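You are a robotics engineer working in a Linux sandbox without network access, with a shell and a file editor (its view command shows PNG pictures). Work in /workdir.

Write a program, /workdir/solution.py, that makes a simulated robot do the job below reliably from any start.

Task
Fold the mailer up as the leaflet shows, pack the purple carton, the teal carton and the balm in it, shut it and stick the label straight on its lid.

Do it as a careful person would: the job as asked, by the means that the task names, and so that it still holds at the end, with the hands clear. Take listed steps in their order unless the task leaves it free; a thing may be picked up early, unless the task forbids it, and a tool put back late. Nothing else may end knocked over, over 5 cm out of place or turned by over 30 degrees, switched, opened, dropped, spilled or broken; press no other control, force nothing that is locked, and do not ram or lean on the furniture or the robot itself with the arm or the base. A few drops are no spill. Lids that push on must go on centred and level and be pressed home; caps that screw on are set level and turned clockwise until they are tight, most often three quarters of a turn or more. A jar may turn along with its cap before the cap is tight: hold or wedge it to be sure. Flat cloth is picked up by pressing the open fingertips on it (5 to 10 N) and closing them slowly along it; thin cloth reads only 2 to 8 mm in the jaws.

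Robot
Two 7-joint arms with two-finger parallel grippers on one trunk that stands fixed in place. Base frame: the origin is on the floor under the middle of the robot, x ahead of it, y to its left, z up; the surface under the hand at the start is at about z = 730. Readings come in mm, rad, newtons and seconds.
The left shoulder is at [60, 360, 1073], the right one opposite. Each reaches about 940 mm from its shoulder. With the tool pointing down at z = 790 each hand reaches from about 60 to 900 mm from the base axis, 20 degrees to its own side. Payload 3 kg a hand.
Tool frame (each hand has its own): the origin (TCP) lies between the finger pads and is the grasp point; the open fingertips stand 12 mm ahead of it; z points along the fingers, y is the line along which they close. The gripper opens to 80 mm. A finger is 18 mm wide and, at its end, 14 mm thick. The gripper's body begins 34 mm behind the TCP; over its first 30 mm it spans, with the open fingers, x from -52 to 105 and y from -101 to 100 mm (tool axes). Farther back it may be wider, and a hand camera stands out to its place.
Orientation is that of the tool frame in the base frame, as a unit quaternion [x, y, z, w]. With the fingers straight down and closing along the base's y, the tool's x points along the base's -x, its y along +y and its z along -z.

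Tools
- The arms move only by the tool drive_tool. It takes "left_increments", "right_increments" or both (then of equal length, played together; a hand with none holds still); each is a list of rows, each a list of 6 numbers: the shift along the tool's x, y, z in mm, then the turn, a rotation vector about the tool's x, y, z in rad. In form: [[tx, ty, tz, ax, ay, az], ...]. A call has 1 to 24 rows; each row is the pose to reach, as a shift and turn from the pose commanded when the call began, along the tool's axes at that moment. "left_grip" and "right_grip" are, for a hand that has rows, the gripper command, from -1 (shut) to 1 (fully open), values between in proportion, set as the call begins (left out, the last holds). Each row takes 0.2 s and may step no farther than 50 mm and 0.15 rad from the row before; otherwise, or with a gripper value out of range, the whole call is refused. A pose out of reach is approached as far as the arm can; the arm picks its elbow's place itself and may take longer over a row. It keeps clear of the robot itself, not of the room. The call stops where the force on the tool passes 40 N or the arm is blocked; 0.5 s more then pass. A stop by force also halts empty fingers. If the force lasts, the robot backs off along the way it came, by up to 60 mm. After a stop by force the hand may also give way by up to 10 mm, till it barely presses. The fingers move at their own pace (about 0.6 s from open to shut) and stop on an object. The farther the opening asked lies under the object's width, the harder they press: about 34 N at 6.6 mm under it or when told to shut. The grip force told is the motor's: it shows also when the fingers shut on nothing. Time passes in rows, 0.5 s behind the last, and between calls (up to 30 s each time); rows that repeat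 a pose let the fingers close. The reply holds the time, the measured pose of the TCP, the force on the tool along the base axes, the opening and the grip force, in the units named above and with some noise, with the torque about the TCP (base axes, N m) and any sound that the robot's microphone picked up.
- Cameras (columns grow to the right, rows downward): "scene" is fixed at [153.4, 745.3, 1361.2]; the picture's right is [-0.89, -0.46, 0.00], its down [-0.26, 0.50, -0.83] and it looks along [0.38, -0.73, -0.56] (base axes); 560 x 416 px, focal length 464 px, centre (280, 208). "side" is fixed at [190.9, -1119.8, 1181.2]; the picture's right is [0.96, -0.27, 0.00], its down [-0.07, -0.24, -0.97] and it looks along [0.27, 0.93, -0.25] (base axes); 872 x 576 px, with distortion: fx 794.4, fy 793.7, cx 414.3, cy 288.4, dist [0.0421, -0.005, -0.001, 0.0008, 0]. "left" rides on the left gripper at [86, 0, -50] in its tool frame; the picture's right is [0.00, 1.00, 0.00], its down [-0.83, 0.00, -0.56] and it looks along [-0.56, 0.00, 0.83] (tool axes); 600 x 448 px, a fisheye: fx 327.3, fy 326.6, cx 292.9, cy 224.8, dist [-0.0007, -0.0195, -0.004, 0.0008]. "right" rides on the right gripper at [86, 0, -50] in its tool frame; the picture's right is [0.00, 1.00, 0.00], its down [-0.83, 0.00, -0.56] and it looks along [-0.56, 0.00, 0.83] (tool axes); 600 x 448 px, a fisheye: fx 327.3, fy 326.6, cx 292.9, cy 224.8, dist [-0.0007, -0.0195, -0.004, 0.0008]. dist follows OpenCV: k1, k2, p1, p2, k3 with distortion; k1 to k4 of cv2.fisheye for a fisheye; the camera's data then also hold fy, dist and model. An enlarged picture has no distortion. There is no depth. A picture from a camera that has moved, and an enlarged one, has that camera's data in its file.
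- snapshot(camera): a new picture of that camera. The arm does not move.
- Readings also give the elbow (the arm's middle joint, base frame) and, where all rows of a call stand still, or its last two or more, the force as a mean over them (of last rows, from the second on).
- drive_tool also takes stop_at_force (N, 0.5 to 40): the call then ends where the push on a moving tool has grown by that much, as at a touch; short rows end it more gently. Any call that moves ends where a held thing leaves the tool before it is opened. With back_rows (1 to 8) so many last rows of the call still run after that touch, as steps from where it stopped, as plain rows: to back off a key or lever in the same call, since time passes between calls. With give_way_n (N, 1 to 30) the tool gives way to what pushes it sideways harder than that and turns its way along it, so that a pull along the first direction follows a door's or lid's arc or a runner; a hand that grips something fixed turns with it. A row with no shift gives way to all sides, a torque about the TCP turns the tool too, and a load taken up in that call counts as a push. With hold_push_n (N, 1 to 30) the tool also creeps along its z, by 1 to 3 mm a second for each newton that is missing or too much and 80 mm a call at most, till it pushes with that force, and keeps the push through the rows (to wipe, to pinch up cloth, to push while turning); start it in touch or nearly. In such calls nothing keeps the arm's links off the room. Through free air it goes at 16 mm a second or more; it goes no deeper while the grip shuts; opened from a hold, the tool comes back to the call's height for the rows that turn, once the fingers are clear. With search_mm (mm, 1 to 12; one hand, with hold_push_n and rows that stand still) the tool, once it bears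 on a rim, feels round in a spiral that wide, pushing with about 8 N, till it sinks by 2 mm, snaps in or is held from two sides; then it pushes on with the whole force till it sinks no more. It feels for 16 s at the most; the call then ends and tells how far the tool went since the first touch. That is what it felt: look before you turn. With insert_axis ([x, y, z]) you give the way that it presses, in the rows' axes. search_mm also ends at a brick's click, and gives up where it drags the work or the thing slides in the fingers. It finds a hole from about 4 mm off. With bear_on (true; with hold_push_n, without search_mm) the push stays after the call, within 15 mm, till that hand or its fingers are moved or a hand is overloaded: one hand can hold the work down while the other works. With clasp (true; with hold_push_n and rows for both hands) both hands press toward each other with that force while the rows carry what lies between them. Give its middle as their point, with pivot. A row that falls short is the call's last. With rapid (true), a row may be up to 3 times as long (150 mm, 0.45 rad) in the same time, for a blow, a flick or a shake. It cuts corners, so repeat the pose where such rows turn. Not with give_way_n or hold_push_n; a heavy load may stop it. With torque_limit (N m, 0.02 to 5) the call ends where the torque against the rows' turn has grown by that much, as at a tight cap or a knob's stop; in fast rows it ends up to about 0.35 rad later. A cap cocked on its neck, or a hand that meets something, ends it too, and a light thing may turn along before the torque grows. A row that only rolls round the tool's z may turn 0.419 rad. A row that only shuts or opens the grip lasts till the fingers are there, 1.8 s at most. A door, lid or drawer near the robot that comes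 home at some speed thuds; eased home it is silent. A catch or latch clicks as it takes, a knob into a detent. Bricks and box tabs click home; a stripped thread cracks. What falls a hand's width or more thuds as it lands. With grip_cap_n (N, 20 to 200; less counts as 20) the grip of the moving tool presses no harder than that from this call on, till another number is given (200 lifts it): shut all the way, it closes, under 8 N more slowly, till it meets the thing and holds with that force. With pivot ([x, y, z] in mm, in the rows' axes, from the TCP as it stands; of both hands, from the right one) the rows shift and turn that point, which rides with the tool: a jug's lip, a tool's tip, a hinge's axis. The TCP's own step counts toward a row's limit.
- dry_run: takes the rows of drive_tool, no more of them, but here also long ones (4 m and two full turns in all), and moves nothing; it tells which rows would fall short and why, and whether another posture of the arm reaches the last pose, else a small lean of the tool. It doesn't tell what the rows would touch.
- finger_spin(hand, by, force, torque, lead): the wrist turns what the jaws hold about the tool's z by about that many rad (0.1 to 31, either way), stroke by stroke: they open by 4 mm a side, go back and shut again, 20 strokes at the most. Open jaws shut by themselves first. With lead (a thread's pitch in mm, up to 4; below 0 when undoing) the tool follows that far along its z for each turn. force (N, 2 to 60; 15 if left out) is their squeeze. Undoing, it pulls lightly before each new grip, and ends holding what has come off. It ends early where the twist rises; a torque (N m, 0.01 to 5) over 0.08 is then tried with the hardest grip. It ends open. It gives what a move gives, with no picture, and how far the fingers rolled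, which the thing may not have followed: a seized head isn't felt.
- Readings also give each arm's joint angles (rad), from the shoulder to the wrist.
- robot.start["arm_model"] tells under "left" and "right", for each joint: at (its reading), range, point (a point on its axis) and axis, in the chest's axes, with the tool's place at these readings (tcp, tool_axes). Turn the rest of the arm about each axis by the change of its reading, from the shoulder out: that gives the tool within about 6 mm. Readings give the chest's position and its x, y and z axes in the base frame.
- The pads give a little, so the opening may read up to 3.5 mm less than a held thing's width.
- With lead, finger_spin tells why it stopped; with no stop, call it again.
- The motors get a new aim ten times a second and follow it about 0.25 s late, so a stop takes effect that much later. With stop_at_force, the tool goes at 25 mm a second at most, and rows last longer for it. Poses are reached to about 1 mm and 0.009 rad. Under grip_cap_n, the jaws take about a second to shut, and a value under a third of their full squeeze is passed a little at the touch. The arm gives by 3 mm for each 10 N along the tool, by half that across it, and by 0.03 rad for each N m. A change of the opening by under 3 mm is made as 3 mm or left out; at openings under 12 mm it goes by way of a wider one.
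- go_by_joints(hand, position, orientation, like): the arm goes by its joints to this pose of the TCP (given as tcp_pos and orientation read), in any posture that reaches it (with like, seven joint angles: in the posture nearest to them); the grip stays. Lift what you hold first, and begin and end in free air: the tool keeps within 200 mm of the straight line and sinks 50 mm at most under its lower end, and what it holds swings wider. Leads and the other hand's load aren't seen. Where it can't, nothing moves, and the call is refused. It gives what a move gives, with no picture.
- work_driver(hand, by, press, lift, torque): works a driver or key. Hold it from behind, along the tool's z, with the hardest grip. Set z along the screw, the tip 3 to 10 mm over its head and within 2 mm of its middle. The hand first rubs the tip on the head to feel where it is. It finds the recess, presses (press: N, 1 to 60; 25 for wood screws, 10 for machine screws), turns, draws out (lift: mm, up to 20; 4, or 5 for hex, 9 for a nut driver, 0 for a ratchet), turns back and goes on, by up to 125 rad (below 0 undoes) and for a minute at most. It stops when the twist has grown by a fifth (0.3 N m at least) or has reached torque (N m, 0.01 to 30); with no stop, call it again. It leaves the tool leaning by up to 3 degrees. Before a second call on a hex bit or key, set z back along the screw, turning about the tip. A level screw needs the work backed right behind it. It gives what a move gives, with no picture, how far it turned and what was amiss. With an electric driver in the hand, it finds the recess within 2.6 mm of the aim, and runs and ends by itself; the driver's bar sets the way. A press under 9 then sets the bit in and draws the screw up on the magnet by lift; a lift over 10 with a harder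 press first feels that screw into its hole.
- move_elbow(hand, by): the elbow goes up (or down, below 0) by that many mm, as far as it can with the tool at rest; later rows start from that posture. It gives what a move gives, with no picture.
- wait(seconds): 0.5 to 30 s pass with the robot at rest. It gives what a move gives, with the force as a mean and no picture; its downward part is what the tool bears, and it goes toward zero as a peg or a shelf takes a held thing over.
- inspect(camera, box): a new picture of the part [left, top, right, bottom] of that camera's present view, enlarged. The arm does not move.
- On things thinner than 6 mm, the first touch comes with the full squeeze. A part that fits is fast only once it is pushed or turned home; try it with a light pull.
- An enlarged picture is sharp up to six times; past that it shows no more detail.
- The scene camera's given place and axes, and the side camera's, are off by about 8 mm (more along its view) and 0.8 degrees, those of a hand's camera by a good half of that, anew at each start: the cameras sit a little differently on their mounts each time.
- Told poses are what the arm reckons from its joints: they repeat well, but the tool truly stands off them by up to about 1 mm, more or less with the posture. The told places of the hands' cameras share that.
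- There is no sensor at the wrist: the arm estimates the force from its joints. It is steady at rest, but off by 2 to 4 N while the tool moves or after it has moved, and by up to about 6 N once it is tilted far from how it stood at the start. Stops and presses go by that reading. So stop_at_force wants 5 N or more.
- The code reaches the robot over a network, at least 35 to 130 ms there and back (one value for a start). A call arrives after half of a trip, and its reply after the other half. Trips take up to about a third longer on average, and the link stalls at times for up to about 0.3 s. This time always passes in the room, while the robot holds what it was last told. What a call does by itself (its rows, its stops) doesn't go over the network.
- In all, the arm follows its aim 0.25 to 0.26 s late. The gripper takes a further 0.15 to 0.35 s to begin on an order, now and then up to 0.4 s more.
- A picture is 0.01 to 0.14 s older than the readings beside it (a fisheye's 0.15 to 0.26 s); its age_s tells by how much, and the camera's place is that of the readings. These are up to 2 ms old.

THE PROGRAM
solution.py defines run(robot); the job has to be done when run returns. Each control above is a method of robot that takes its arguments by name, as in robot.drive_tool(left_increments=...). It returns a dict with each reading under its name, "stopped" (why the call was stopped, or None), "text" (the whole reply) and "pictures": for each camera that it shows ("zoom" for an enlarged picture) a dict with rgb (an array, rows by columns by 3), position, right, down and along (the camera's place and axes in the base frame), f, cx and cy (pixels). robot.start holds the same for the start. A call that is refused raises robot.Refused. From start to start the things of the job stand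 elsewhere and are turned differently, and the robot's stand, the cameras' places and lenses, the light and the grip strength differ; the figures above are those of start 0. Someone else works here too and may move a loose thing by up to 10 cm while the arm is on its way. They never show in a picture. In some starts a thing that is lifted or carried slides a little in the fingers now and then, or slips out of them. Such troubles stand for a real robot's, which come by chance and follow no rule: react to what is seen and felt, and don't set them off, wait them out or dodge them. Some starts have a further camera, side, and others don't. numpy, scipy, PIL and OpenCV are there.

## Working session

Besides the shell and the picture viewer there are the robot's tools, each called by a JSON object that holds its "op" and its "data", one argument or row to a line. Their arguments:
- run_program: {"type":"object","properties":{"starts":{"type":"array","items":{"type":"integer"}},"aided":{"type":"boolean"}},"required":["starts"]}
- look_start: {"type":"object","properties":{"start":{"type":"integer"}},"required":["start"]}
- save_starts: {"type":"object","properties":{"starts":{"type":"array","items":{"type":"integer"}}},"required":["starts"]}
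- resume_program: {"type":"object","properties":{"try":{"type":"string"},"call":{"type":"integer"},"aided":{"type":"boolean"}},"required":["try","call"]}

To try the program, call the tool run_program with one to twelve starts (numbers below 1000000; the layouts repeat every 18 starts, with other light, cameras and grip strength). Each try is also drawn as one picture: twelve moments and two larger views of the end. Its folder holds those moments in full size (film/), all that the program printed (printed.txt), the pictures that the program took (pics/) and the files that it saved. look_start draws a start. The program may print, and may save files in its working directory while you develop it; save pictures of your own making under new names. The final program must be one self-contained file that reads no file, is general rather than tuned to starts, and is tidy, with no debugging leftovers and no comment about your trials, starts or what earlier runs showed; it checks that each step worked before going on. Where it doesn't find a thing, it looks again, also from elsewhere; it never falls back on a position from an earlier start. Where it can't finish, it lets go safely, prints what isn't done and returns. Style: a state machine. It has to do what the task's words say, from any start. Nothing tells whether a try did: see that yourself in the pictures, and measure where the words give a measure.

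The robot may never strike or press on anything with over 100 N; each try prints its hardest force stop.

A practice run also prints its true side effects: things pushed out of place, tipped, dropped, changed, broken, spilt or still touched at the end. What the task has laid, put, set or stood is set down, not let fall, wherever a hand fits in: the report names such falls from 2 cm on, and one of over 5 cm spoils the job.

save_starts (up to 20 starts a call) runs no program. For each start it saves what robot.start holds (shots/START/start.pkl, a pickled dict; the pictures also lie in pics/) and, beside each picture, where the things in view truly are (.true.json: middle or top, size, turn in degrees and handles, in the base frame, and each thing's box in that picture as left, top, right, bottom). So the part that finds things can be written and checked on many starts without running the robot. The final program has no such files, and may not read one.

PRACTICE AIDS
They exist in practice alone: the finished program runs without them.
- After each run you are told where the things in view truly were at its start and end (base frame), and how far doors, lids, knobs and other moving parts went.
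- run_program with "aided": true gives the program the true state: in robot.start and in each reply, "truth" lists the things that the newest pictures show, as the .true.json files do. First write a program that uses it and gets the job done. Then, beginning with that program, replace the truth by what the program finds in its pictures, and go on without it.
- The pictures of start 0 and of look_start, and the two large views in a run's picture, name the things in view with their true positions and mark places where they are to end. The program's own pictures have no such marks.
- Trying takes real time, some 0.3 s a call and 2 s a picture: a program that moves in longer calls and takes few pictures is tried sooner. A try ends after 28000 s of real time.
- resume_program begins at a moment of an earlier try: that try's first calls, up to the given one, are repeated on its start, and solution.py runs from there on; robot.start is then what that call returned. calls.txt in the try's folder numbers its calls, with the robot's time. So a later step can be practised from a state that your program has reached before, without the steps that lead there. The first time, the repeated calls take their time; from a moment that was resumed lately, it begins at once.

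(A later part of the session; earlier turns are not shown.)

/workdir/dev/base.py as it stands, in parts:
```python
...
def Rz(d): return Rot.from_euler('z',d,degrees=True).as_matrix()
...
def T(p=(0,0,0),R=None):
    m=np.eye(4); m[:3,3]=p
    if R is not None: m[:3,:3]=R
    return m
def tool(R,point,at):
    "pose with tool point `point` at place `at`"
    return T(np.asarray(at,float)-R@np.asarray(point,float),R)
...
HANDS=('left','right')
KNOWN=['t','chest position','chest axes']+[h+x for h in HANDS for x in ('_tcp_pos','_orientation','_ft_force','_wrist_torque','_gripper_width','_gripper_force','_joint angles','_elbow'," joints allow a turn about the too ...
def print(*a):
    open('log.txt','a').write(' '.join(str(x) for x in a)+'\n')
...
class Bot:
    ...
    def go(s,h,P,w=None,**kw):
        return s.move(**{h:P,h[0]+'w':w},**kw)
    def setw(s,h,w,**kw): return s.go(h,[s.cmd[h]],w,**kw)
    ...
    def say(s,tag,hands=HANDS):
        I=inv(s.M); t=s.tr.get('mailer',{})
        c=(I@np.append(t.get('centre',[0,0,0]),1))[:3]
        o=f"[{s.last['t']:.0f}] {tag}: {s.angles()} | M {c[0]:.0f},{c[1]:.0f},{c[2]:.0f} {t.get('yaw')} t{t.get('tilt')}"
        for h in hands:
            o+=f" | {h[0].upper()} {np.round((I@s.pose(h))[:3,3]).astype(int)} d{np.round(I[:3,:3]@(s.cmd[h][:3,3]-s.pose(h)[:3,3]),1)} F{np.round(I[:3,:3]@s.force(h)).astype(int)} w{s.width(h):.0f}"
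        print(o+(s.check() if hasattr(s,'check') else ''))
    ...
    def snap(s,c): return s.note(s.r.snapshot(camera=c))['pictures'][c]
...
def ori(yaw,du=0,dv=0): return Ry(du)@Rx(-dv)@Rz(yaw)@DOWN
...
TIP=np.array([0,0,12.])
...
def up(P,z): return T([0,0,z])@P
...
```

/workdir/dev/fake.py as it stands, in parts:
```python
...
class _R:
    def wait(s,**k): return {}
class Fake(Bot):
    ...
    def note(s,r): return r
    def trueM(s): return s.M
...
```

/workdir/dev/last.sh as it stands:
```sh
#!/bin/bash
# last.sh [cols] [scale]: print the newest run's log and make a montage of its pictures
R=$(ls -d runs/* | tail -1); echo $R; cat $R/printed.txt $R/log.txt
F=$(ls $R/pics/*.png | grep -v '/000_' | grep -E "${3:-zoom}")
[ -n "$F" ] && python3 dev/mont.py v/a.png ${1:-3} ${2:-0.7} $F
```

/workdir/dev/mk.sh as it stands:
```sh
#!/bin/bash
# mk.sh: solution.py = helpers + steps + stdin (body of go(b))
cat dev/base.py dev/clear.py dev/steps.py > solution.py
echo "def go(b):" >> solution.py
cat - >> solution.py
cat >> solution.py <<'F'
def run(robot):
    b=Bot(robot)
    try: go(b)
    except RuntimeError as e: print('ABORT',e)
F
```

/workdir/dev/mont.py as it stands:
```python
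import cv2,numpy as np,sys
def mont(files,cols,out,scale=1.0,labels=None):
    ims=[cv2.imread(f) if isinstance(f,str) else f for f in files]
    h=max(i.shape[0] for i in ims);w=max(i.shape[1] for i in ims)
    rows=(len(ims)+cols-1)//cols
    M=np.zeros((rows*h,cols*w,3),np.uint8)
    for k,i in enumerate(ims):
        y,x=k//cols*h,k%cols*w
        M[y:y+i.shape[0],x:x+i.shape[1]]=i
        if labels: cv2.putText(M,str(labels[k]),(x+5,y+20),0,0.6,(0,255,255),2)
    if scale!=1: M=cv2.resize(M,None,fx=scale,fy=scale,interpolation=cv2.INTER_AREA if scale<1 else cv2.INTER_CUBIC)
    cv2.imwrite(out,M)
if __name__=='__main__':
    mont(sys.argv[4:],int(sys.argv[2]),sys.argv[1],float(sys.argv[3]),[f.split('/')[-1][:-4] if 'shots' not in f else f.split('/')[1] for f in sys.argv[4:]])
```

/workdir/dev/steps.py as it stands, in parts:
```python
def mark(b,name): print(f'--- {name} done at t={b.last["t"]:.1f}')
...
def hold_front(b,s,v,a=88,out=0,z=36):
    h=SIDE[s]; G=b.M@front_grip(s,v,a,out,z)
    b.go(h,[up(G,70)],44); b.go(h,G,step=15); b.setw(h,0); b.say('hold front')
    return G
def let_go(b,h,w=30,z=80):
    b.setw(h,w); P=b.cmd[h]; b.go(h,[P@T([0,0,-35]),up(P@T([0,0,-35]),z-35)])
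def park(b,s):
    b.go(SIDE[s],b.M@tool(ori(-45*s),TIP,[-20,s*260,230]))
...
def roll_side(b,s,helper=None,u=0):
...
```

View /workdir/v/a.png

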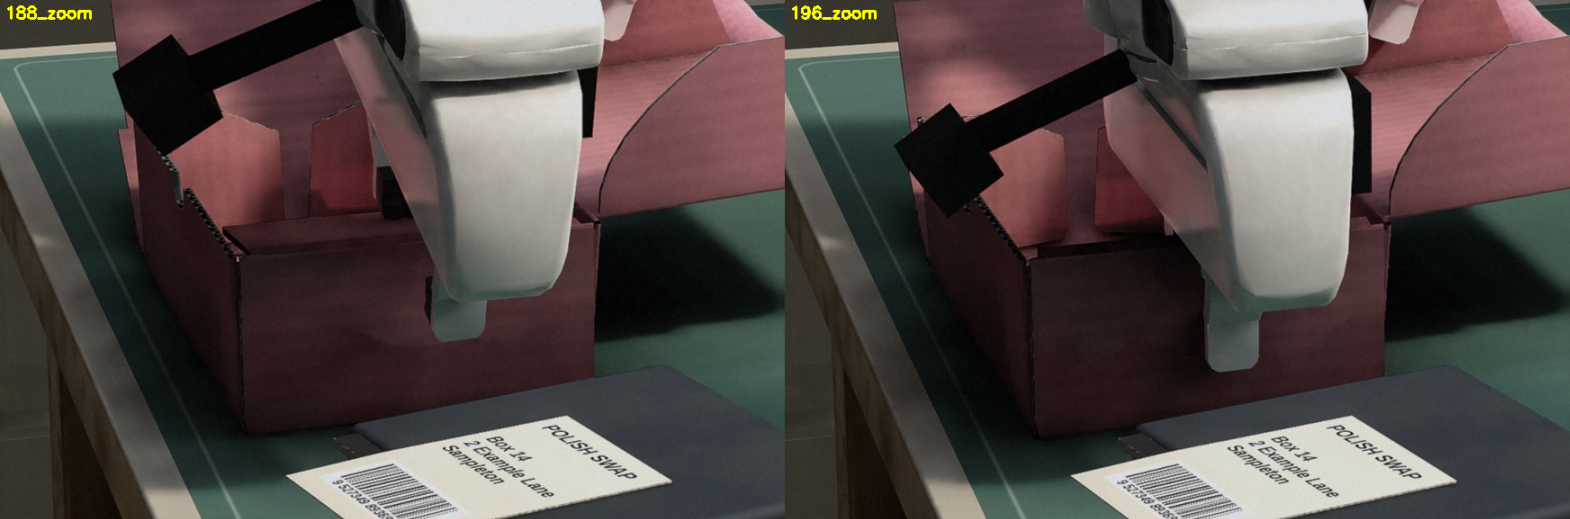

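```bash
cd /workdir; bash dev/mk.sh <<'E'
    b.snap('scene'); b.M=T([449.3,162,730],Rz(1)); print(b.tr['mailer']); b.say('start')
    for n,t in b.tr.items():
        if 'right' in n: print(t)
    b.setw('right',40); print(b.last['text'][-600:]); b.say('open')
    let_go(b,'left',30,110); b.say('l off'); park(b,1)
    let_go(b,'right',40,120); b.say('r off'); print([k for k in b.last.keys()])
    b.note(b.r.wait(seconds=3)); b.snap('scene'); b.say('rest')
    b.go('right',b.M@tool(ori(90,0,0),TIP,[0,-10,150])); b.snap('right'); b.say('look')
E
cat runs/045_start0/printed.txt; grep -n "mailer" runs/044_start0/log.txt | head -3
```

```text
(no output)
```

{"op": "resume_program", "data": {
  "try": "045_start0",
  "call": 154,
  "aided": true
}}

```text
start 0: the program ran to its end; ended at 316 s after 11 calls; force stops 0; side effects: none; picture: runs/046_start0/film.png
truly, at the start (base frame, mm): mailer middle [529.0, 147.0, 731.0], turned -106.0 degrees; purple carton middle [774.0, -134.0, 749.0], turned -12.0 degrees; mailer inside top [533.0, 146.0, 733.0], turned -106.0 degrees; teal carton middle [760.0, -189.0, 749.0], turned -15.0 degrees; balm middle [746.0, -244.0, 747.0], turned -18.0 degrees; label middle [410.0, -187.0, 805.0], turned -76.0 degrees; label feeder middle [447.0, -178.0, 767.0], turned -76.0 degrees; swatch stick middle [624.0, -368.0, 748.0], turned 89.0 degrees; swatch stick middle [658.0, -368.0, 748.0], turned 90.0 degrees; mailer front wall middle [440.0, 173.0, 731.0], turned to 0.0 degrees (shut 90.0, open 0.0); swatch stick middle [691.0, -368.0, 748.0], turned 91.0 degrees; mailer back wall middle [618.0, 121.0, 731.0], turned to -0.0 degrees (shut 90.0, open 0.0); mailer left outer wall middle [565.0, 272.0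, 731.0], turned to 0.0 degrees (shut 90.0, open 0.0); mailer right outer wall middle [492.0, 23.0, 731.0], turned to 0.0 degrees (shut 90.0, open 0.0); mailer left front ear middle [475.0, 291.0, 731.0], turned to -0.0 degrees (shut 90.0, open 0.0); mailer right front ear middle [406.0, 56.0, 731.0], turned to -0.0 degrees (shut 90.0, open 0.0)
truly, at the end (base frame, mm): mailer middle [448.0, 162.0, 731.0], turned -89.0 degrees; purple carton middle [774.0, -134.0, 749.0], turned -12.0 degrees; mailer inside top [452.0, 162.0, 733.0], turned -89.0 degrees; teal carton middle [760.0, -189.0, 749.0], turned -15.0 degrees; balm middle [746.0, -244.0, 747.0], turned -18.0 degrees; label middle [410.0, -187.0, 805.0], turned -76.0 degrees; mailer right wall top middle [451.0, 67.0, 796.0], turned to 69.6 degrees (shut 90.0, open 0.0); mailer back wall middle [512.0, 163.0, 763.0], turned to 86.9 degrees (shut 90.0, open 0.0); mailer front wall middle [385.0, 161.0, 763.0], turned to 86.8 degrees (shut 90.0, open 0.0); mailer right inner wall middle [450.0, 71.0, 766.0], turned to 108.9 degrees (shut 90.0, open 0.0); mailer right outer wall middle [451.0, 64.0, 763.0], turned to 89.8 degrees (shut 90.0, open 0.0); mailer lid middle [573.0, 165.0, 798.0], turned to -83.0 degrees (shut 90.0, open 0.0); mailer right back ear middle [486.0, 68.0, 763.0], turned to 89.6 degrees (shut 90.0, open 0.0); mailer right front ear middle [415.0, 66.0, 763.0], turned to 89.6 degrees (shut 90.0, open 0.0); mailer right lid wing middle [574.0, 80.0, 822.0], turned to 96.0 degrees (shut 90.0, open 0.0); mailer left back ear middle [482.0, 262.0, 763.0], turned to 81.9 degrees (shut 90.0, open 0.0)
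truly, parts that move: mailer front wall turns from 90 (shut) to 0 (open) degrees: 0 at the start, 0 to 89.1 on the way, 86.8 at the end; mailer back wall turns from 90 (shut) to 0 (open) degrees: -0 at the start, -0 to 86.9 on the way, 86.9 at the end; mailer left outer wall turns from 90 (shut) to 0 (open) degrees: 0 at the start, 0 to 39.4 on the way, 39 at the end; mailer right outer wall turns from 90 (shut) to 0 (open) degrees: 0 at the start, 0 to 90.4 on the way, 89.8 at the end; mailer left front ear turns from 90 (shut) to 0 (open) degrees: -0 at the start, -0 to 84.7 on the way, 83 at the end; mailer right front ear turns from 90 (shut) to 0 (open) degrees: -0 at the start, -0 to 90 on the way, 89.6 at the end; mailer right wall top turns from 90 (shut) to 0 (open) degrees: 0.3 at the start, 0.3 to 98.2 on the way, 69.6 at the end; mailer right back ear turns from 90 (shut) to 0 (open) degrees: 80.9 at the start, 80.9 to 96.8 on the way, 89.6 at the end
```

```bash
cd /workdir; bash dev/last.sh 2 1 'right|scene'
```

```text
runs/046_start0
{'name': 'mailer', 'centre': [448.0, 159.0, 732.0], 'size': [196.0, 123.0, 3.0], 'yaw': -88.0, 'tilt': 0, 'foot_top_z': [730.0, 733.0]}
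[300] start: BW=86 FW=87 LBE=81 LLW=90 L=-82 RBE=90 RFE=90 RIW=91 ROW=90 RWT=78 | M -1,-3,2 -88.0 t0 | L [119  86  98] d[0.0 0.0 0.0] F[ 0 -2 -4] w3 | R [  5 -94  36] d[0.0 0.0 0.0] F[0 2 7] w17 !L:body/left lid wing -2, L:finger/left lid wing -1, R:body/right wall top 3, R:body/right inner wall 3, R:finger/right front ear 3, R:finger/right back ear 3, R:finger/right outer wall -0, R:finger/right wall top -0, R:finger/right inner wall 4
{'name': 'mailer right inner wall', 'centre': [451.0, 74.0, 766.0], 'handles': [[451.0, 79.0, 743.0]], 'moves': 'turns', 'axis': [-1.0, -0.03, 0.0], 'pivot': [451.0, 68.0, 796.0], 'now': 90.6, 'shut_open': [90.0, 0.0]}
{'name': 'mailer right outer wall', 'centre': [452.0, 61.0, 763.0], 'moves': 'turns', 'axis': [-1.0, -0.03, 0.0], 'pivot': [452.0, 61.0, 731.0], 'now': 90.0, 'shut_open': [90.0, 0.0]}
{'name': 'mailer right wall top', 'centre': [451.0, 65.0, 795.0], 'moves': 'turns', 'axis': [-1.0, -0.03, 0.0], 'pivot': [452.0, 61.0, 795.0], 'now': 77.8, 'shut_open': [90.0, 0.0]}
{'name': 'mailer right back ear', 'centre': [488.0, 66.0, 764.0], 'handles': [[465.0, 65.0, 761.0]], 'moves': 'turns', 'axis': [-0.07, 0.0, -1.0], 'pivot': [515.0, 67.0, 764.0], 'now': 89.6, 'shut_open': [90.0, 0.0]}
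{'name': 'mailer right front ear', 'centre': [416.0, 63.0, 763.0], 'handles': [[438.0, 64.0, 760.0]], 'moves': 'turns', 'axis': [-0.05, 0.0, 1.0], 'pivot': [388.0, 63.0, 764.0], 'now': 89.6, 'shut_open': [90.0, 0.0]}
 0.812, -1.021, 2.018, 0.799, 1.192, -0.319]
left_elbow: [231.1, 152.8, 1259.0]
right_tcp_pos: [456.1, 68.6, 766.5]
right_orientation: [-0.012, 1.0, 0.018, 0.006]
right_ft_force: [-0.2, -0.8, -0.6]
right_mean force: [-0.77, -1.56, 0.36]
right_wrist_torque: [0.08, 0.0, -0.07]
right_gripper_width: 39.8
right_gripper_force: 0.0
right_joint angles: [1.112, 0.644, -0.262, 2.068, 0.405, 0.442, 0.513]
right_elbow: [190.9, -142.1, 1277.8]
right joints allow a turn about the tool's z of: [1.745, -5.061]
chest position: [-0.1, -0.1, 1072.9]
chest axes: [[1.0, 0.0, 0.0], [0.0, 1.0, 0.0], [0.0, 0.0, 1.0]]
[303] open: BW=87 FW=87 LBE=82 LLW=90 L=-83 RBE=90 RFE=90 RIW=109 ROW=90 RWT=70 | M -1,0,2 -89.0 t0 | L [120  87  99] d[-0.6 -0.8 -1.0] F[ 1  0 -1] w3 | R [  5 -94  36] d[0.0 0.0 -0.4] F[ 0 -1 -1] w40 !L:body/left lid wing -1, L:finger/left lid wing -0, R:body/right wall top 2, R:body/right inner wall 2
[305] l off: BW=87 FW=87 LLW=90 L=-83 RBE=90 RFE=90 RIW=109 RLW=96 ROW=90 RWT=70 | M -1,0,1 -89.0 t0 | L [131  87 207] d[-0.8 -0.9 -1.4] F[ 2  1 -1] w30 | R [  5 -94  36] d[-0.2 0.1 -0.4] F[-1 -1  0] w40 !R:body/right wall top 2, R:body/right inner wall 2
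[309] r off: BW=87 FW=87 L=-83 RBE=90 RFE=90 RIW=109 RLW=96 ROW=90 RWT=70 | M -1,0,1 -89.0 t0 | L [-18 261 244] d[-2.1 -1.5 -2.4] F[1 1 1] w30 | R [  5 -93 152] d[0.1 -1.2 3.9] F[-1  0  0] w40
['stopped', 'text', 't', 'left_tcp_pos', 'left_orientation', 'left_ft_force', 'left_wrist_torque', 'left_gripper_width', 'left_gripper_force', 'left_joint angles', 'left_elbow', 'right_tcp_pos', 'right_orientation', 'right_ft_force', 'right_wrist_torque', 'right_gripper_width', 'right_gripper_force', 'right_joint angles', 'right_elbow', "right joints allow a turn about the tool's z of", 'chest position', 'chest axes', 'truth', 'pictures']
[313] rest: BW=87 FW=87 L=-83 RBE=90 RFE=90 RIW=109 RLW=96 ROW=90 RWT=70 | M -1,0,1 -89.0 t0 | L [-18 261 244] d[-2.1 -1.4 -2.4] F[0 1 1] w30 | R [  5 -93 152] d[-0.3 -1.2 3.7] F[0 0 0] w40
[316] look: BW=87 FW=87 LBE=82 L=-83 RBE=90 RFE=90 RIW=109 RLW=96 ROW=90 RWT=70 | M -1,0,1 -89.0 t0 | L [-18 261 244] d[-2.1 -1.5 -2.4] F[0 1 1] w30 | R [  0  -9 155] d[-0.3 -1.3 6.9] F[-1 -1 -2] w40
```

View /workdir/v/a.png

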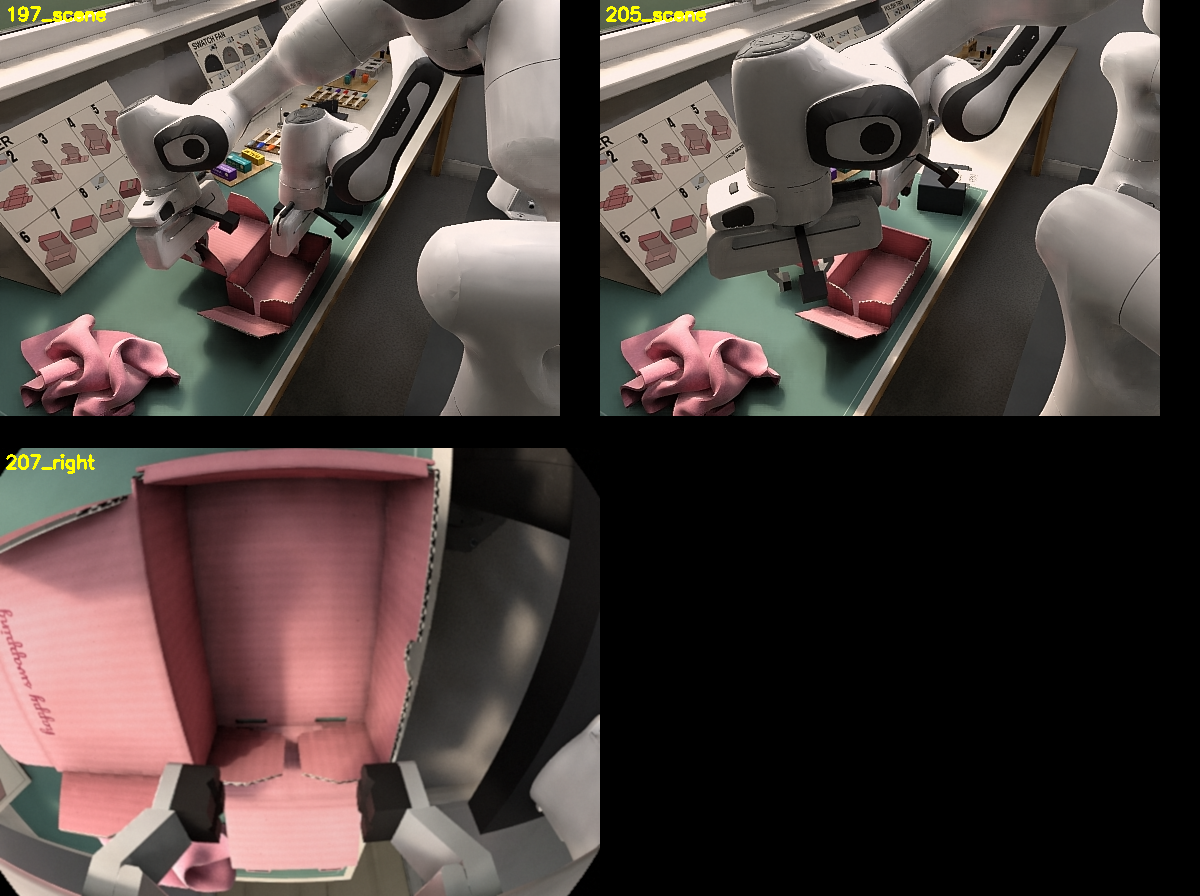

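```bash
cd /workdir; cat >> dev/steps.py <<'E'
def odd(b):
    print('   odd:',[k for k in b.last if k not in KNOWN and k not in('stopped','text','truth','pictures')],b.last['text'][:150].replace('\n','|'),[round(b.last[h+'_gripper_force']) for h in HANDS])
E
bash dev/mk.sh <<'E'
    b.snap('scene'); b.M=T([449.3,162,730],Rz(1)); b.say('start')
    for i in range(3): b.note(b.r.wait(seconds=0.5)); b.snap('side'); odd(b); b.say('w')
    b.setw('right',40); odd(b); b.say('open')
    let_go(b,'left',30,110); b.say('l off'); park(b,1)
    let_go(b,'right',40,120); b.say('r off'); b.snap('scene'); b.trueM()
    G=hold_front(b,-1,-66,88,8,38); b.go('right',up(G,-2))
    roll_side(b,1); odd(b)
    for i in range(3): b.note(b.r.wait(seconds=0.5)); odd(b); b.say('w')
    let_go(b,'right',30,110); park(b,-1); let_go(b,'left',40,120); b.snap('scene'); b.say('done'); mark(b,'roll2')
E
```

```text
(no output)
```

{"op": "resume_program", "data": {
  "try": "045_start0",
  "call": 154,
  "aided": true
}}

```text
start 0: the program ran to its end; ended at 336 s after 28 calls; force stops 0; side effects: swap box front is still touched; swap box left side is still touched; swap box left inner is still touched; picture: runs/047_start0/film.png
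truly, at the start (base frame, mm): mailer middle [529.0, 147.0, 731.0], turned -106.0 degrees; purple carton middle [774.0, -134.0, 749.0], turned -12.0 degrees; mailer inside top [533.0, 146.0, 733.0], turned -106.0 degrees; teal carton middle [760.0, -189.0, 749.0], turned -15.0 degrees; balm middle [746.0, -244.0, 747.0], turned -18.0 degrees; label middle [410.0, -187.0, 805.0], turned -76.0 degrees; label feeder middle [447.0, -178.0, 767.0], turned -76.0 degrees; swatch stick middle [624.0, -368.0, 748.0], turned 89.0 degrees; swatch stick middle [658.0, -368.0, 748.0], turned 90.0 degrees; mailer front wall middle [440.0, 173.0, 731.0], turned to 0.0 degrees (shut 90.0, open 0.0); swatch stick middle [691.0, -368.0, 748.0], turned 91.0 degrees; mailer back wall middle [618.0, 121.0, 731.0], turned to -0.0 degrees (shut 90.0, open 0.0); mailer left outer wall middle [565.0, 272.0, 731.0], turned to 0.0 degrees (shut 90.0, open 0.0); mailer right outer wall middle [492.0, 23.0, 731.0], turned to 0.0 degrees (shut 90.0, open 0.0); mailer left front ear middle [475.0, 291.0, 731.0], turned to -0.0 degrees (shut 90.0, open 0.0); mailer right front ear middle [406.0, 56.0, 731.0], turned to -0.0 degrees (shut 90.0, open 0.0)
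truly, at the end (base frame, mm): mailer middle [448.0, 162.0, 732.0], turned -89.0 degrees; purple carton middle [774.0, -134.0, 749.0], turned -12.0 degrees; mailer inside top [452.0, 162.0, 733.0], turned -89.0 degrees; teal carton middle [760.0, -189.0, 749.0], turned -15.0 degrees; balm middle [746.0, -244.0, 747.0], turned -18.0 degrees; label middle [410.0, -187.0, 805.0], turned -76.0 degrees; mailer left inner wall middle [446.0, 241.0, 766.0], turned to 61.4 degrees (shut 90.0, open 0.0); mailer left outer wall middle [446.0, 261.0, 763.0], turned to 88.8 degrees (shut 90.0, open 0.0); mailer left wall top middle [446.0, 258.0, 794.0], turned to 93.2 degrees (shut 90.0, open 0.0); mailer left back ear middle [483.0, 258.0, 764.0], turned to 89.6 degrees (shut 90.0, open 0.0); mailer left front ear middle [411.0, 257.0, 763.0], turned to 89.5 degrees (shut 90.0, open 0.0); mailer right front ear middle [414.0, 66.0, 763.0], turned to 89.6 degrees (shut 90.0, open 0.0); mailer right inner wall middle [449.0, 71.0, 766.0], turned to 108.4 degrees (shut 90.0, open 0.0); mailer front wall middle [385.0, 161.0, 763.0], turned to 88.2 degrees (shut 90.0, open 0.0); mailer right outer wall middle [449.0, 64.0, 763.0], turned to 89.8 degrees (shut 90.0, open 0.0); mailer right wall top middle [449.0, 67.0, 796.0], turned to 69.6 degrees (shut 90.0, open 0.0)
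truly, parts that move: mailer front wall turns from 90 (shut) to 0 (open) degrees: 0 at the start, 0 to 88.3 on the way, 88.2 at the end; mailer back wall turns from 90 (shut) to 0 (open) degrees: -0 at the start, -0 to 86.8 on the way, 86.6 at the end; mailer left outer wall turns from 90 (shut) to 0 (open) degrees: 0 at the start, 0 to 90.4 on the way, 88.8 at the end; mailer right outer wall turns from 90 (shut) to 0 (open) degrees: 0 at the start, 0 to 90.3 on the way, 89.8 at the end; mailer left front ear turns from 90 (shut) to 0 (open) degrees: -0 at the start, -0 to 90 on the way, 89.5 at the end; mailer right front ear turns from 90 (shut) to 0 (open) degrees: -0 at the start, -0 to 89.9 on the way, 89.6 at the end; mailer left lid wing turns from 90 (shut) to 0 (open) degrees: 89.5 at the start, 89.5 to 89.7 on the way, 89.7 at the end; mailer right inner wall turns from 90 (shut) to 0 (open) degrees: 90.2 at the start, 90.2 to 109.2 on the way, 108.4 at the end
```

```bash
cd /workdir; bash dev/last.sh 2 0.8 'zoom|scene' | cut -c1-330
```

```text
runs/047_start0
[300] start: BW=86 FW=87 LBE=81 LLW=90 L=-82 RBE=90 RFE=90 RIW=91 ROW=90 RWT=78 | M -1,-3,2 -88.0 t0 | L [119  86  98] d[0.0 0.0 0.0] F[ 0 -2 -4] w3 | R [  5 -94  36] d[0.0 0.0 0.0] F[0 2 7] w17 !L:body/left lid wing -2, L:finger/left lid wing -1, R:body/right wall top 3, R:body/right inner wall 3, R:finger/right front ear 3, R:
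   odd: ['left_mean force', 'right_mean force'] t: 301.6|left_tcp_pos: [567.2, 250.1, 827.6]|left_orientation: [-0.012, 0.987, -0.003, -0.163]|left_ft_force: [0.0, -2.1, -4.3]|left_mean force: [-0.0 [35, 27]
[302] w: BW=86 FW=87 LBE=81 LLW=90 L=-82 RBE=90 RFE=90 RIW=92 ROW=90 RWT=77 | M -1,-3,2 -88.0 t0 | L [119  86  98] d[0.0 0.0 0.0] F[ 0 -2 -4] w3 | R [  5 -94  36] d[0.0 0.1 0.0] F[0 2 7] w17 !L:body/left lid wing -2, L:finger/left lid wing -1, R:body/right wall top 3, R:body/right inner wall 3, R:finger/right front ear 3, R:fing
   odd: ['left_mean force', 'right_mean force'] t: 302.9|left_tcp_pos: [567.1, 250.1, 827.6]|left_orientation: [-0.012, 0.987, -0.003, -0.163]|left_ft_force: [-0.2, -2.1, -4.2]|left_mean force: [-0. [34, 27]
[303] w: BW=86 FW=87 LBE=81 LLW=90 L=-82 RBE=90 RFE=90 RIW=93 ROW=90 RWT=76 | M -1,-3,2 -88.0 t0 | L [119  86  98] d[0.1 -0.0 0.0] F[ 0 -2 -4] w3 | R [  5 -94  36] d[0.0 0.2 0.0] F[0 1 7] w17 !L:body/left lid wing -2, L:finger/left lid wing -1, R:body/right wall top 3, R:body/right inner wall 3, R:finger/right front ear 3, R:fin
   odd: ['left_mean force', 'right_mean force'] t: 304.1|left_tcp_pos: [567.1, 250.1, 827.6]|left_orientation: [-0.012, 0.987, -0.003, -0.163]|left_ft_force: [-0.2, -2.1, -4.2]|left_mean force: [-0. [34, 26]
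[304] w: BW=86 FW=87 LBE=81 LLW=90 L=-82 RBE=90 RFE=90 RIW=94 ROW=90 RWT=76 | M -1,-3,2 -88.0 t0 | L [119  86  98] d[0.1 -0.0 0.0] F[ 0 -2 -4] w3 | R [  5 -94  36] d[0.0 0.2 0.0] F[0 1 7] w16 !L:body/left lid wing -2, L:finger/left lid wing -1, R:body/right wall top 3, R:body/right inner wall 3, R:finger/right front ear 3, R:fin
   odd: ['left_mean force', 'right_mean force'] t: 306.3|left_tcp_pos: [567.4, 250.9, 828.6]|left_orientation: [-0.01, 0.986, -0.001, -0.166]|left_ft_force: [0.2, 1.3, -1.2]|left_mean force: [0.79,  [34, 0]
[306] open: BW=87 FW=87 LBE=82 LLW=90 L=-83 RBE=90 RFE=90 RIW=109 ROW=90 RWT=70 | M -1,0,2 -89.0 t0 | L [120  87  99] d[-0.2 -0.8 -1.0] F[ 0  1 -1] w3 | R [  5 -94  37] d[0.2 0.5 -0.6] F[ 0 -1 -1] w40 !L:body/left lid wing -1, L:finger/left lid wing -1, R:body/right wall top 3, R:body/right inner wall 3
[309] l off: BW=87 FW=87 LLW=90 L=-83 RBE=90 RFE=90 RIW=109 RLW=96 ROW=90 RWT=70 | M -0,0,1 -89.0 t0 | L [132  87 207] d[-1.3 -0.6 -1.5] F[ 0  1 -1] w30 | R [  5 -94  37] d[0.1 0.5 -0.6] F[ 0 -1 -2] w40 !R:body/right wall top 3, R:body/right inner wall 3
[313] r off: BW=87 FW=87 L=-83 RBE=90 RFE=90 RIW=109 RLW=96 ROW=90 RWT=70 | M -0,0,1 -89.0 t0 | L [-18 261 244] d[-2.3 -1.3 -1.9] F[0 1 0] w30 | R [  4 -93 152] d[0.6 -1.2 4.1] F[ 0 -1  0] w40
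[319] hold front: BW=87 FW=88 LBE=82 LFE=83 RBE=90 RFE=90 RIW=109 RLW=96 ROW=90 RWT=70 | M -1,-1,2 -89.0 t0 | L [-17 261 244] d[-2.3 -1.3 -2.0] F[0 1 0] w30 | R [-64 -68  46] d[0.5 0.6 4.0] F[ 0  1 -1] w3 !R:finger/front wall -0
[322] ready: FW=88 LBE=81 LOW=38 RBE=90 RFE=90 RIW=109 ROW=90 RWT=70 | M -1,0,1 -89.0 t0 | L [  1 230  82] d[-1.4 -1.7 -2.6] F[1 2 1] w0 | R [-64 -68  46] d[0.4 0.4 2.1] F[-2  0  4] w3 !R:finger/front wall -0
[326] p1: FW=88 LBE=89 LIW=4 LOW=85 LWT=5 RBE=90 RFE=90 RIW=109 ROW=90 RWT=70 | M -1,-1,2 -89.0 t0 | L [  1 116 133] d[-1.1 -1.7 -1.8] F[-1  2  0] w0 | R [-64 -68  46] d[0.4 0.7 2.1] F[-1  0  6] w3 !R:finger/front wall -0
[328] p2: FW=88 LBE=90 LFE=90 LIW=14 LOW=90 LWT=36 RFE=90 RIW=109 ROW=90 RWT=70 | M -1,-1,2 -89.0 t0 | L [  0 104 102] d[-0.4 -1.2 -2.5] F[-1  1  3] w64 | R [-64 -69  46] d[0.4 0.8 2.2] F[0 0 5] w3 !R:finger/front wall -0
[331] p3: FW=88 LBE=89 LFE=89 LIW=14 LOW=88 LWT=83 RFE=90 RIW=109 ROW=90 RWT=70 | M -1,-1,1 -89.0 t0 | L [ 0 93 67] d[-0.2 -2.2 -2.8] F[0 1 3] w64 | R [-64 -68  46] d[0.4 0.7 2.2] F[0 0 5] w3 !R:finger/front wall -0
[332] f=120: FW=88 LBE=90 LFE=90 LIW=26 LOW=89 LWT=88 RFE=90 RIW=109 ROW=90 RWT=70 | M -1,0,1 -89.0 t0 | L [ 0 87 59] d[-0.1 -2.1 -2.9] F[-1  2  4] w50 | R [-64 -68  46] d[0.5 0.5 2.2] F[0 1 3] w3 !R:finger/front wall -0
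[334] f=135: FW=88 LBE=89 LFE=89 LIW=38 LOW=88 LWT=93 RFE=90 RIW=108 ROW=90 RWT=70 | M -1,0,1 -89.0 t0 | L [ 0 86 51] d[0.0 -1.1 -2.8] F[-1  0  3] w41 | R [-64 -68  46] d[0.5 0.3 2.2] F[0 1 4] w3 !R:finger/front wall -0
[335] f=150: FW=88 LBE=90 LFE=89 LIW=55 LOW=89 LWT=93 RFE=90 RIW=108 ROW=90 RWT=70 | M -1,0,2 -89.0 t0 | L [ 0 89 44] d[0.1 -1.3 -2.5] F[0 0 2] w34 | R [-64 -68  46] d[0.8 0.0 2.2] F[0 2 5] w3 !R:finger/front wall -0
  TEXT left hand out of reach, approached as far as the arm can: row 1 (row 1: the arm would meet the other arm; short by 5.0 mm and 0.052 rad)
ABORT reach
```

```bash
cd /workdir; grep -n "" runs/047_start0/calls.txt | sed -n '150,185p' | cut -d: -f2 | tr '\n' ';'; bash dev/mk.sh <<'E'
    b.snap('scene'); b.M=T([449.0,162,730],Rz(1)); b.say('start')
    b.go('right',b.M@tool(ori(90,0,0),TIP,[0,20,110]),80); b.snap('right'); b.note(b.r.inspect(camera='right',box=[150,0,450,200]))
    b.go('right',b.M@tool(ori(-90,0,0),TIP,[0,-20,150]),80); 
    P=lambda z:b.M@tool(ori(-90,0,0),TIP,[0,-90,z])
    b.go('right',P(85),50); b.snap('right'); b.note(b.r.inspect(camera='right',box=[150,200,450,440]))
    for z in (68,65,63,61,59,57,55,53):
        b.go('right',P(z),step=3); b.say(f'z={z}'); odd(b)
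    b.go('right',P(85)); b.say('off');odd(b); b.note(b.r.inspect(camera='right',box=[150,200,450,440])); b.say('off')
E
```

```text
150 295.1 s drive_tool;151 296.3 s drive_tool;152 297.8 s drive_tool;153 299.3 s drive_tool;154 300.5 s drive_tool;155 300.5 s snapshot;156 301.6 s wait;157 301.8 s snapshot;158 302.9 s wait;159 303.0 s snapshot;160 304.1 s wait;161 304.2 s snapshot;162 306.3 s drive_tool;163 307.4 s drive_tool;164 308.6 s drive_tool;165 310.6 s drive_tool;166 311.4 s drive_tool;167 312.7 s drive_tool;168 312.8 s snapshot;169 315.9 s drive_tool;170 317.5 s drive_tool;171 318.6 s drive_tool;172 319.4 s drive_tool;173 321.7 s drive_tool;174 326.1 s drive_tool;175 328.5 s drive_tool;176 331.1 s drive_tool;177 331.2 s snapshot;178 331.3 s inspect;179 332.5 s drive_tool;180 333.6 s drive_tool;181 334.8 s drive_tool;182 336.1 s drive_tool;
```

```bash
cd /workdir; bash dev/mk.sh <<'E'
    b.snap('scene'); b.M=T([449.0,162,730],Rz(1)); b.say('start')
    b.go('right',T([450,-300,1000],ori(0)),80)
    b.go('left',b.M@tool(ori(-90,0,0),TIP,[0,-40,170]),50); 
    P=lambda z,v=-95:b.M@tool(ori(-90,0,0),TIP,[0,v,z])
    b.go('left',P(80,-85),50); b.snap('left'); b.note(b.r.inspect(camera='left',box=[180,170,420,350]))
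    for z in (70,66,63,61,59,57,55):
        b.go('left',P(z),step=3); b.say(f'z={z}',['left']); odd(b)
    b.go('left',P(80,-85)); b.say('off',['left']);odd(b); b.note(b.r.inspect(camera='left',box=[180,170,420,350])); b.say('off',['left'])
E
sed -i "s/b.last\['text'\]\[:150\].replace('\\\\n','|'),//" solution.py dev/steps.py; grep -n "odd:" solution.py
```

```text
347:    print('   odd:',[k for k in b.last if k not in KNOWN and k not in('stopped','text','truth','pictures')],[round(b.last[h+'_gripper_force']) for h in HANDS])
```

{"op": "resume_program", "data": {
  "try": "047_start0",
  "call": 167,
  "aided": true
}}

```text
start 0: the program ran to its end; ended at 327 s after 15 calls; force stops 0; side effects: none; picture: runs/048_start0/film.png
truly, at the start (base frame, mm): mailer middle [529.0, 147.0, 731.0], turned -106.0 degrees; purple carton middle [774.0, -134.0, 749.0], turned -12.0 degrees; mailer inside top [533.0, 146.0, 733.0], turned -106.0 degrees; teal carton middle [760.0, -189.0, 749.0], turned -15.0 degrees; balm middle [746.0, -244.0, 747.0], turned -18.0 degrees; label middle [410.0, -187.0, 805.0], turned -76.0 degrees; label feeder middle [447.0, -178.0, 767.0], turned -76.0 degrees; swatch stick middle [624.0, -368.0, 748.0], turned 89.0 degrees; swatch stick middle [658.0, -368.0, 748.0], turned 90.0 degrees; mailer front wall middle [440.0, 173.0, 731.0], turned to 0.0 degrees (shut 90.0, open 0.0); swatch stick middle [691.0, -368.0, 748.0], turned 91.0 degrees; mailer back wall middle [618.0, 121.0, 731.0], turned to -0.0 degrees (shut 90.0, open 0.0); mailer left outer wall middle [565.0, 272.0, 731.0], turned to 0.0 degrees (shut 90.0, open 0.0); mailer right outer wall middle [492.0, 23.0, 731.0], turned to 0.0 degrees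 (shut 90.0, open 0.0); mailer left front ear middle [475.0, 291.0, 731.0], turned to -0.0 degrees (shut 90.0, open 0.0); mailer right front ear middle [406.0, 56.0, 731.0], turned to -0.0 degrees (shut 90.0, open 0.0)
truly, at the end (base frame, mm): mailer middle [448.0, 164.0, 731.0], turned -89.0 degrees; purple carton middle [774.0, -134.0, 749.0], turned -12.0 degrees; mailer inside top [452.0, 164.0, 733.0], turned -89.0 degrees; teal carton middle [760.0, -189.0, 749.0], turned -15.0 degrees; balm middle [746.0, -244.0, 747.0], turned -18.0 degrees; label middle [410.0, -187.0, 805.0], turned -76.0 degrees; mailer right wall top middle [450.0, 70.0, 796.0], turned to 69.0 degrees (shut 90.0, open 0.0); mailer right inner wall middle [450.0, 73.0, 766.0], turned to 109.4 degrees (shut 90.0, open 0.0); mailer right outer wall middle [451.0, 66.0, 763.0], turned to 90.1 degrees (shut 90.0, open 0.0); mailer right back ear middle [488.0, 70.0, 765.0], turned to 89.7 degrees (shut 90.0, open 0.0); mailer right front ear middle [415.0, 69.0, 763.0], turned to 89.7 degrees (shut 90.0, open 0.0); mailer front wall middle [385.0, 163.0, 763.0], turned to 86.7 degrees (shut 90.0, open 0.0); mailer back wall middle [514.0, 166.0, 763.0], turned to 83.0 degrees (shut 90.0, open 0.0); mailer right lid wing middle [580.0, 83.0, 817.0], turned to 96.0 degrees (shut 90.0, open 0.0); mailer lid middle [578.0, 167.0, 794.0], turned to -83.1 degrees (shut 90.0, open 0.0); mailer left front ear middle [410.0, 262.0, 763.0], turned to 81.7 degrees (shut 90.0, open 0.0)
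truly, parts that move: mailer front wall turns from 90 (shut) to 0 (open) degrees: 0 at the start, 0 to 86.9 on the way, 86.7 at the end; mailer back wall turns from 90 (shut) to 0 (open) degrees: -0 at the start, -0 to 86.8 on the way, 83 at the end; mailer left outer wall turns from 90 (shut) to 0 (open) degrees: 0 at the start, 0 to 38.5 on the way, 38.5 at the end; mailer right outer wall turns from 90 (shut) to 0 (open) degrees: 0 at the start, 0 to 90.3 on the way, 90.1 at the end; mailer left front ear turns from 90 (shut) to 0 (open) degrees: -0 at the start, -0 to 81.8 on the way, 81.7 at the end; mailer right front ear turns from 90 (shut) to 0 (open) degrees: -0 at the start, -0 to 89.9 on the way, 89.7 at the end; mailer left lid wing turns from 90 (shut) to 0 (open) degrees: 89.5 at the start, 89.5 to 89.7 on the way, 89.7 at the end; mailer right inner wall turns from 90 (shut) to 0 (open) degrees: 90.2 at the start, 90.2 to 109.4 on the way, 109.4 at the end
```

```bash
cd /workdir; bash dev/last.sh 2 0.8 'zoom' | cut -c1-230
```

```text
runs/048_start0
[313] start: BW=87 FW=87 L=-83 RBE=90 RFE=90 RIW=109 RLW=96 ROW=90 RWT=70 | M 0,0,1 -89.0 t0 | L [-18 261 244] d[0.0 0.0 0.0] F[0 1 0] w30 | R [  5 -93 152] d[0.0 0.0 0.0] F[ 0 -1  0] w40
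[321] z=70: BW=87 FW=87 LBE=82 L=-83 RBE=90 RFE=90 RIW=109 RLW=96 ROW=90 RWT=70 | M 0,0,1 -89.0 t0 | L [  0 -95  82] d[0.4 -0.4 0.0] F[0 1 0] w50
   odd: [] [0, 0]
[322] z=66: BW=87 FW=87 LFE=82 L=-83 RBE=90 RFE=90 RIW=109 RLW=96 ROW=90 RWT=70 | M 0,0,2 -89.0 t0 | L [  0 -95  80] d[0.4 -0.3 -2.1] F[-3  3  8] w50 !L:body/right lid wing 4
   odd: [] [0, 0]
[322] z=63: BW=87 FW=87 LFE=82 L=-83 RBE=90 RFE=90 RIW=109 RLW=96 ROW=90 RWT=70 | M 0,0,2 -89.0 t0 | L [  0 -95  80] d[0.3 0.0 -4.9] F[-4  3 14] w50 !L:body/right lid wing 3
   odd: [] [0, 0]
[323] z=61: BW=87 FW=87 LFE=82 L=-83 RBE=90 RFE=90 RIW=109 RLW=96 ROW=90 RWT=70 | M 0,0,2 -89.0 t0 | L [  0 -95  80] d[0.3 -0.3 -6.8] F[-4  3 19] w50 !L:body/right lid wing 4
   odd: [] [0, 0]
[324] z=59: BW=87 FW=87 LFE=82 L=-83 RBE=90 RFE=90 RIW=108 RLW=96 ROW=90 RWT=70 | M 0,0,2 -89.0 t0 | L [  0 -95  80] d[0.2 0.1 -8.7] F[-6  4 25] w50 !L:body/right lid wing 3
   odd: [] [1, 0]
[325] z=57: BW=87 FW=87 LFE=82 L=-83 RBE=90 RFE=90 RIW=108 RLW=96 ROW=90 RWT=70 | M 0,0,2 -89.0 t1 | L [  0 -96  80] d[0.2 0.5 -10.8] F[-7  4 31] w50 !L:body/right lid wing 4
   odd: [] [0, 0]
[326] z=55: BW=87 FW=87 LFE=82 L=-83 RBE=90 RFE=90 RIW=108 RLW=96 ROW=90 RWT=70 | M 0,0,3 -89.0 t1 | L [  0 -96  80] d[0.1 1.0 -12.7] F[-8  5 36] w50 !L:body/right lid wing 3
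   odd: [] [0, 0]
[326] off: BW=83 FW=87 LFE=82 L=-83 RBE=90 RFE=90 RIW=109 RLW=96 ROW=90 RWT=69 | M -1,2,1 -89.0 t0 | L [  0 -85  91] d[0.5 -0.2 1.3] F[0 1 1] w50
   odd: [] [0, 0]
[326] off: BW=83 FW=87 LFE=82 L=-83 RBE=90 RFE=90 RIW=109 RLW=96 ROW=90 RWT=69 | M -1,2,1 -89.0 t0 | L [  0 -85  91] d[0.5 -0.2 1.3] F[0 1 1] w50
```

View /workdir/v/a.png

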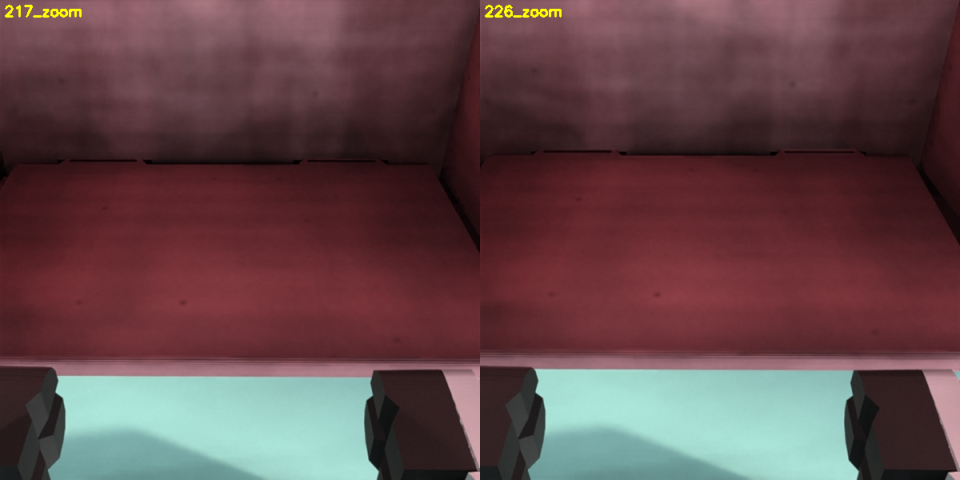

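```bash
cd /workdir; bash dev/mk.sh <<'E'
    b.snap('scene'); b.M=T([449.0,162,730],Rz(1)); b.say('start')
    def f(tag):
        b.snap('side'); b.say(tag,['right']); print('     ',[(n[13:],b.tr[n]['now']) for n in b.fresh if 'right' in n and 'wall' in n],[l for l in b.last['text'].split('\n') if l.split(':')[0] not in KNOWN and 'ruth' not in l][:4])
    P=lambda z,v=-94:b.M@tool(ori(0,0,0),TIP,[0,v,z])
    b.go('right',P(90),40); b.go('right',P(26),step=15); f('in')
    b.setw('right',0); print(b.last['text'][:900]); f('shut')
    for z in (22,18,14):
        b.go('right',P(z),step=3); f(f'z={z}')
    b.go('right',P(26),step=3); f('up')
    b.setw('right',40); f('open')
    b.go('right',P(100)); f('off')
E
```

```text
(no output)
```

{"op": "resume_program", "data": {
  "try": "047_start0",
  "call": 167,
  "aided": true
}}

```text
start 0: the program ran to its end; ended at 324 s after 18 calls; force stops 0; side effects: none; picture: runs/049_start0/film.png
truly, at the start (base frame, mm): mailer middle [529.0, 147.0, 731.0], turned -106.0 degrees; purple carton middle [774.0, -134.0, 749.0], turned -12.0 degrees; mailer inside top [533.0, 146.0, 733.0], turned -106.0 degrees; teal carton middle [760.0, -189.0, 749.0], turned -15.0 degrees; balm middle [746.0, -244.0, 747.0], turned -18.0 degrees; label middle [410.0, -187.0, 805.0], turned -76.0 degrees; label feeder middle [447.0, -178.0, 767.0], turned -76.0 degrees; swatch stick middle [624.0, -368.0, 748.0], turned 89.0 degrees; swatch stick middle [658.0, -368.0, 748.0], turned 90.0 degrees; mailer front wall middle [440.0, 173.0, 731.0], turned to 0.0 degrees (shut 90.0, open 0.0); swatch stick middle [691.0, -368.0, 748.0], turned 91.0 degrees; mailer back wall middle [618.0, 121.0, 731.0], turned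 to -0.0 degrees (shut 90.0, open 0.0); mailer left outer wall middle [565.0, 272.0, 731.0], turned to 0.0 degrees (shut 90.0, open 0.0); mailer right outer wall middle [492.0, 23.0, 731.0], turned to 0.0 degrees (shut 90.0, open 0.0); mailer left front ear middle [475.0, 291.0, 731.0], turned to -0.0 degrees (shut 90.0, open 0.0); mailer right front ear middle [406.0, 56.0, 731.0], turned to -0.0 degrees (shut 90.0, open 0.0)
truly, at the end (base frame, mm): mailer middle [436.0, 168.0, 732.0], turned -97.0 degrees; purple carton middle [774.0, -134.0, 749.0], turned -12.0 degrees; mailer inside top [440.0, 167.0, 733.0], turned -97.0 degrees; teal carton middle [760.0, -189.0, 749.0], turned -15.0 degrees; balm middle [746.0, -244.0, 747.0], turned -18.0 degrees; label middle [410.0, -187.0, 805.0], turned -76.0 degrees; mailer right inner wall middle [423.0, 61.0, 797.0], turned to 60.1 degrees (shut 90.0, open 0.0); mailer right wall top middle [420.0, 31.0, 784.0], turned to 51.2 degrees (shut 90.0, open 0.0); mailer right back ear middle [468.0, 64.0, 768.0], turned to 82.2 degrees (shut 90.0, open 0.0); mailer right outer wall middle [422.0, 50.0, 756.0], turned to 51.0 degrees (shut 90.0, open 0.0); mailer right front ear middle [388.0, 75.0, 764.0], turned to 83.7 degrees (shut 90.0, open 0.0); mailer right lid wing middle [569.0, 67.0, 805.0], turned to 96.0 degrees (shut 90.0, open 0.0); mailer back wall middle [506.0, 159.0, 762.0], turned to 72.9 degrees (shut 90.0, open 0.0); mailer front wall middle [372.0, 175.0, 763.0], turned to 85.9 degrees (shut 90.0, open 0.0); mailer lid middle [574.0, 151.0, 782.0], turned to -82.4 degrees (shut 90.0, open 0.0); mailer left inner wall middle [456.0, 344.0, 794.0], turned to 0.2 degrees (shut 90.0, open 0.0)
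truly, parts that move: mailer front wall turns from 90 (shut) to 0 (open) degrees: 0 at the start, 0 to 86.8 on the way, 85.9 at the end; mailer back wall turns from 90 (shut) to 0 (open) degrees: -0 at the start, -0 to 86.8 on the way, 72.9 at the end; mailer left outer wall turns from 90 (shut) to 0 (open) degrees: 0 at the start, 0 to 0 on the way, 0 at the end; mailer right outer wall turns from 90 (shut) to 0 (open) degrees: 0 at the start, 0 to 90.3 on the way, 51 at the end; mailer left front ear turns from 90 (shut) to 0 (open) degrees: -0 at the start, -0 to 81.7 on the way, 81.6 at the end; mailer right front ear turns from 90 (shut) to 0 (open) degrees: -0 at the start, -0 to 89.9 on the way, 83.7 at the end; mailer right wall top turns from 90 (shut) to 0 (open) degrees: 69.5 at the start, 51.2 to 69.9 on the way, 51.2 at the end; mailer right inner wall turns from 90 (shut) to 0 (open) degrees: 109.2 at the start, 60.1 to 111.2 on the way, 60.1 at the end
```

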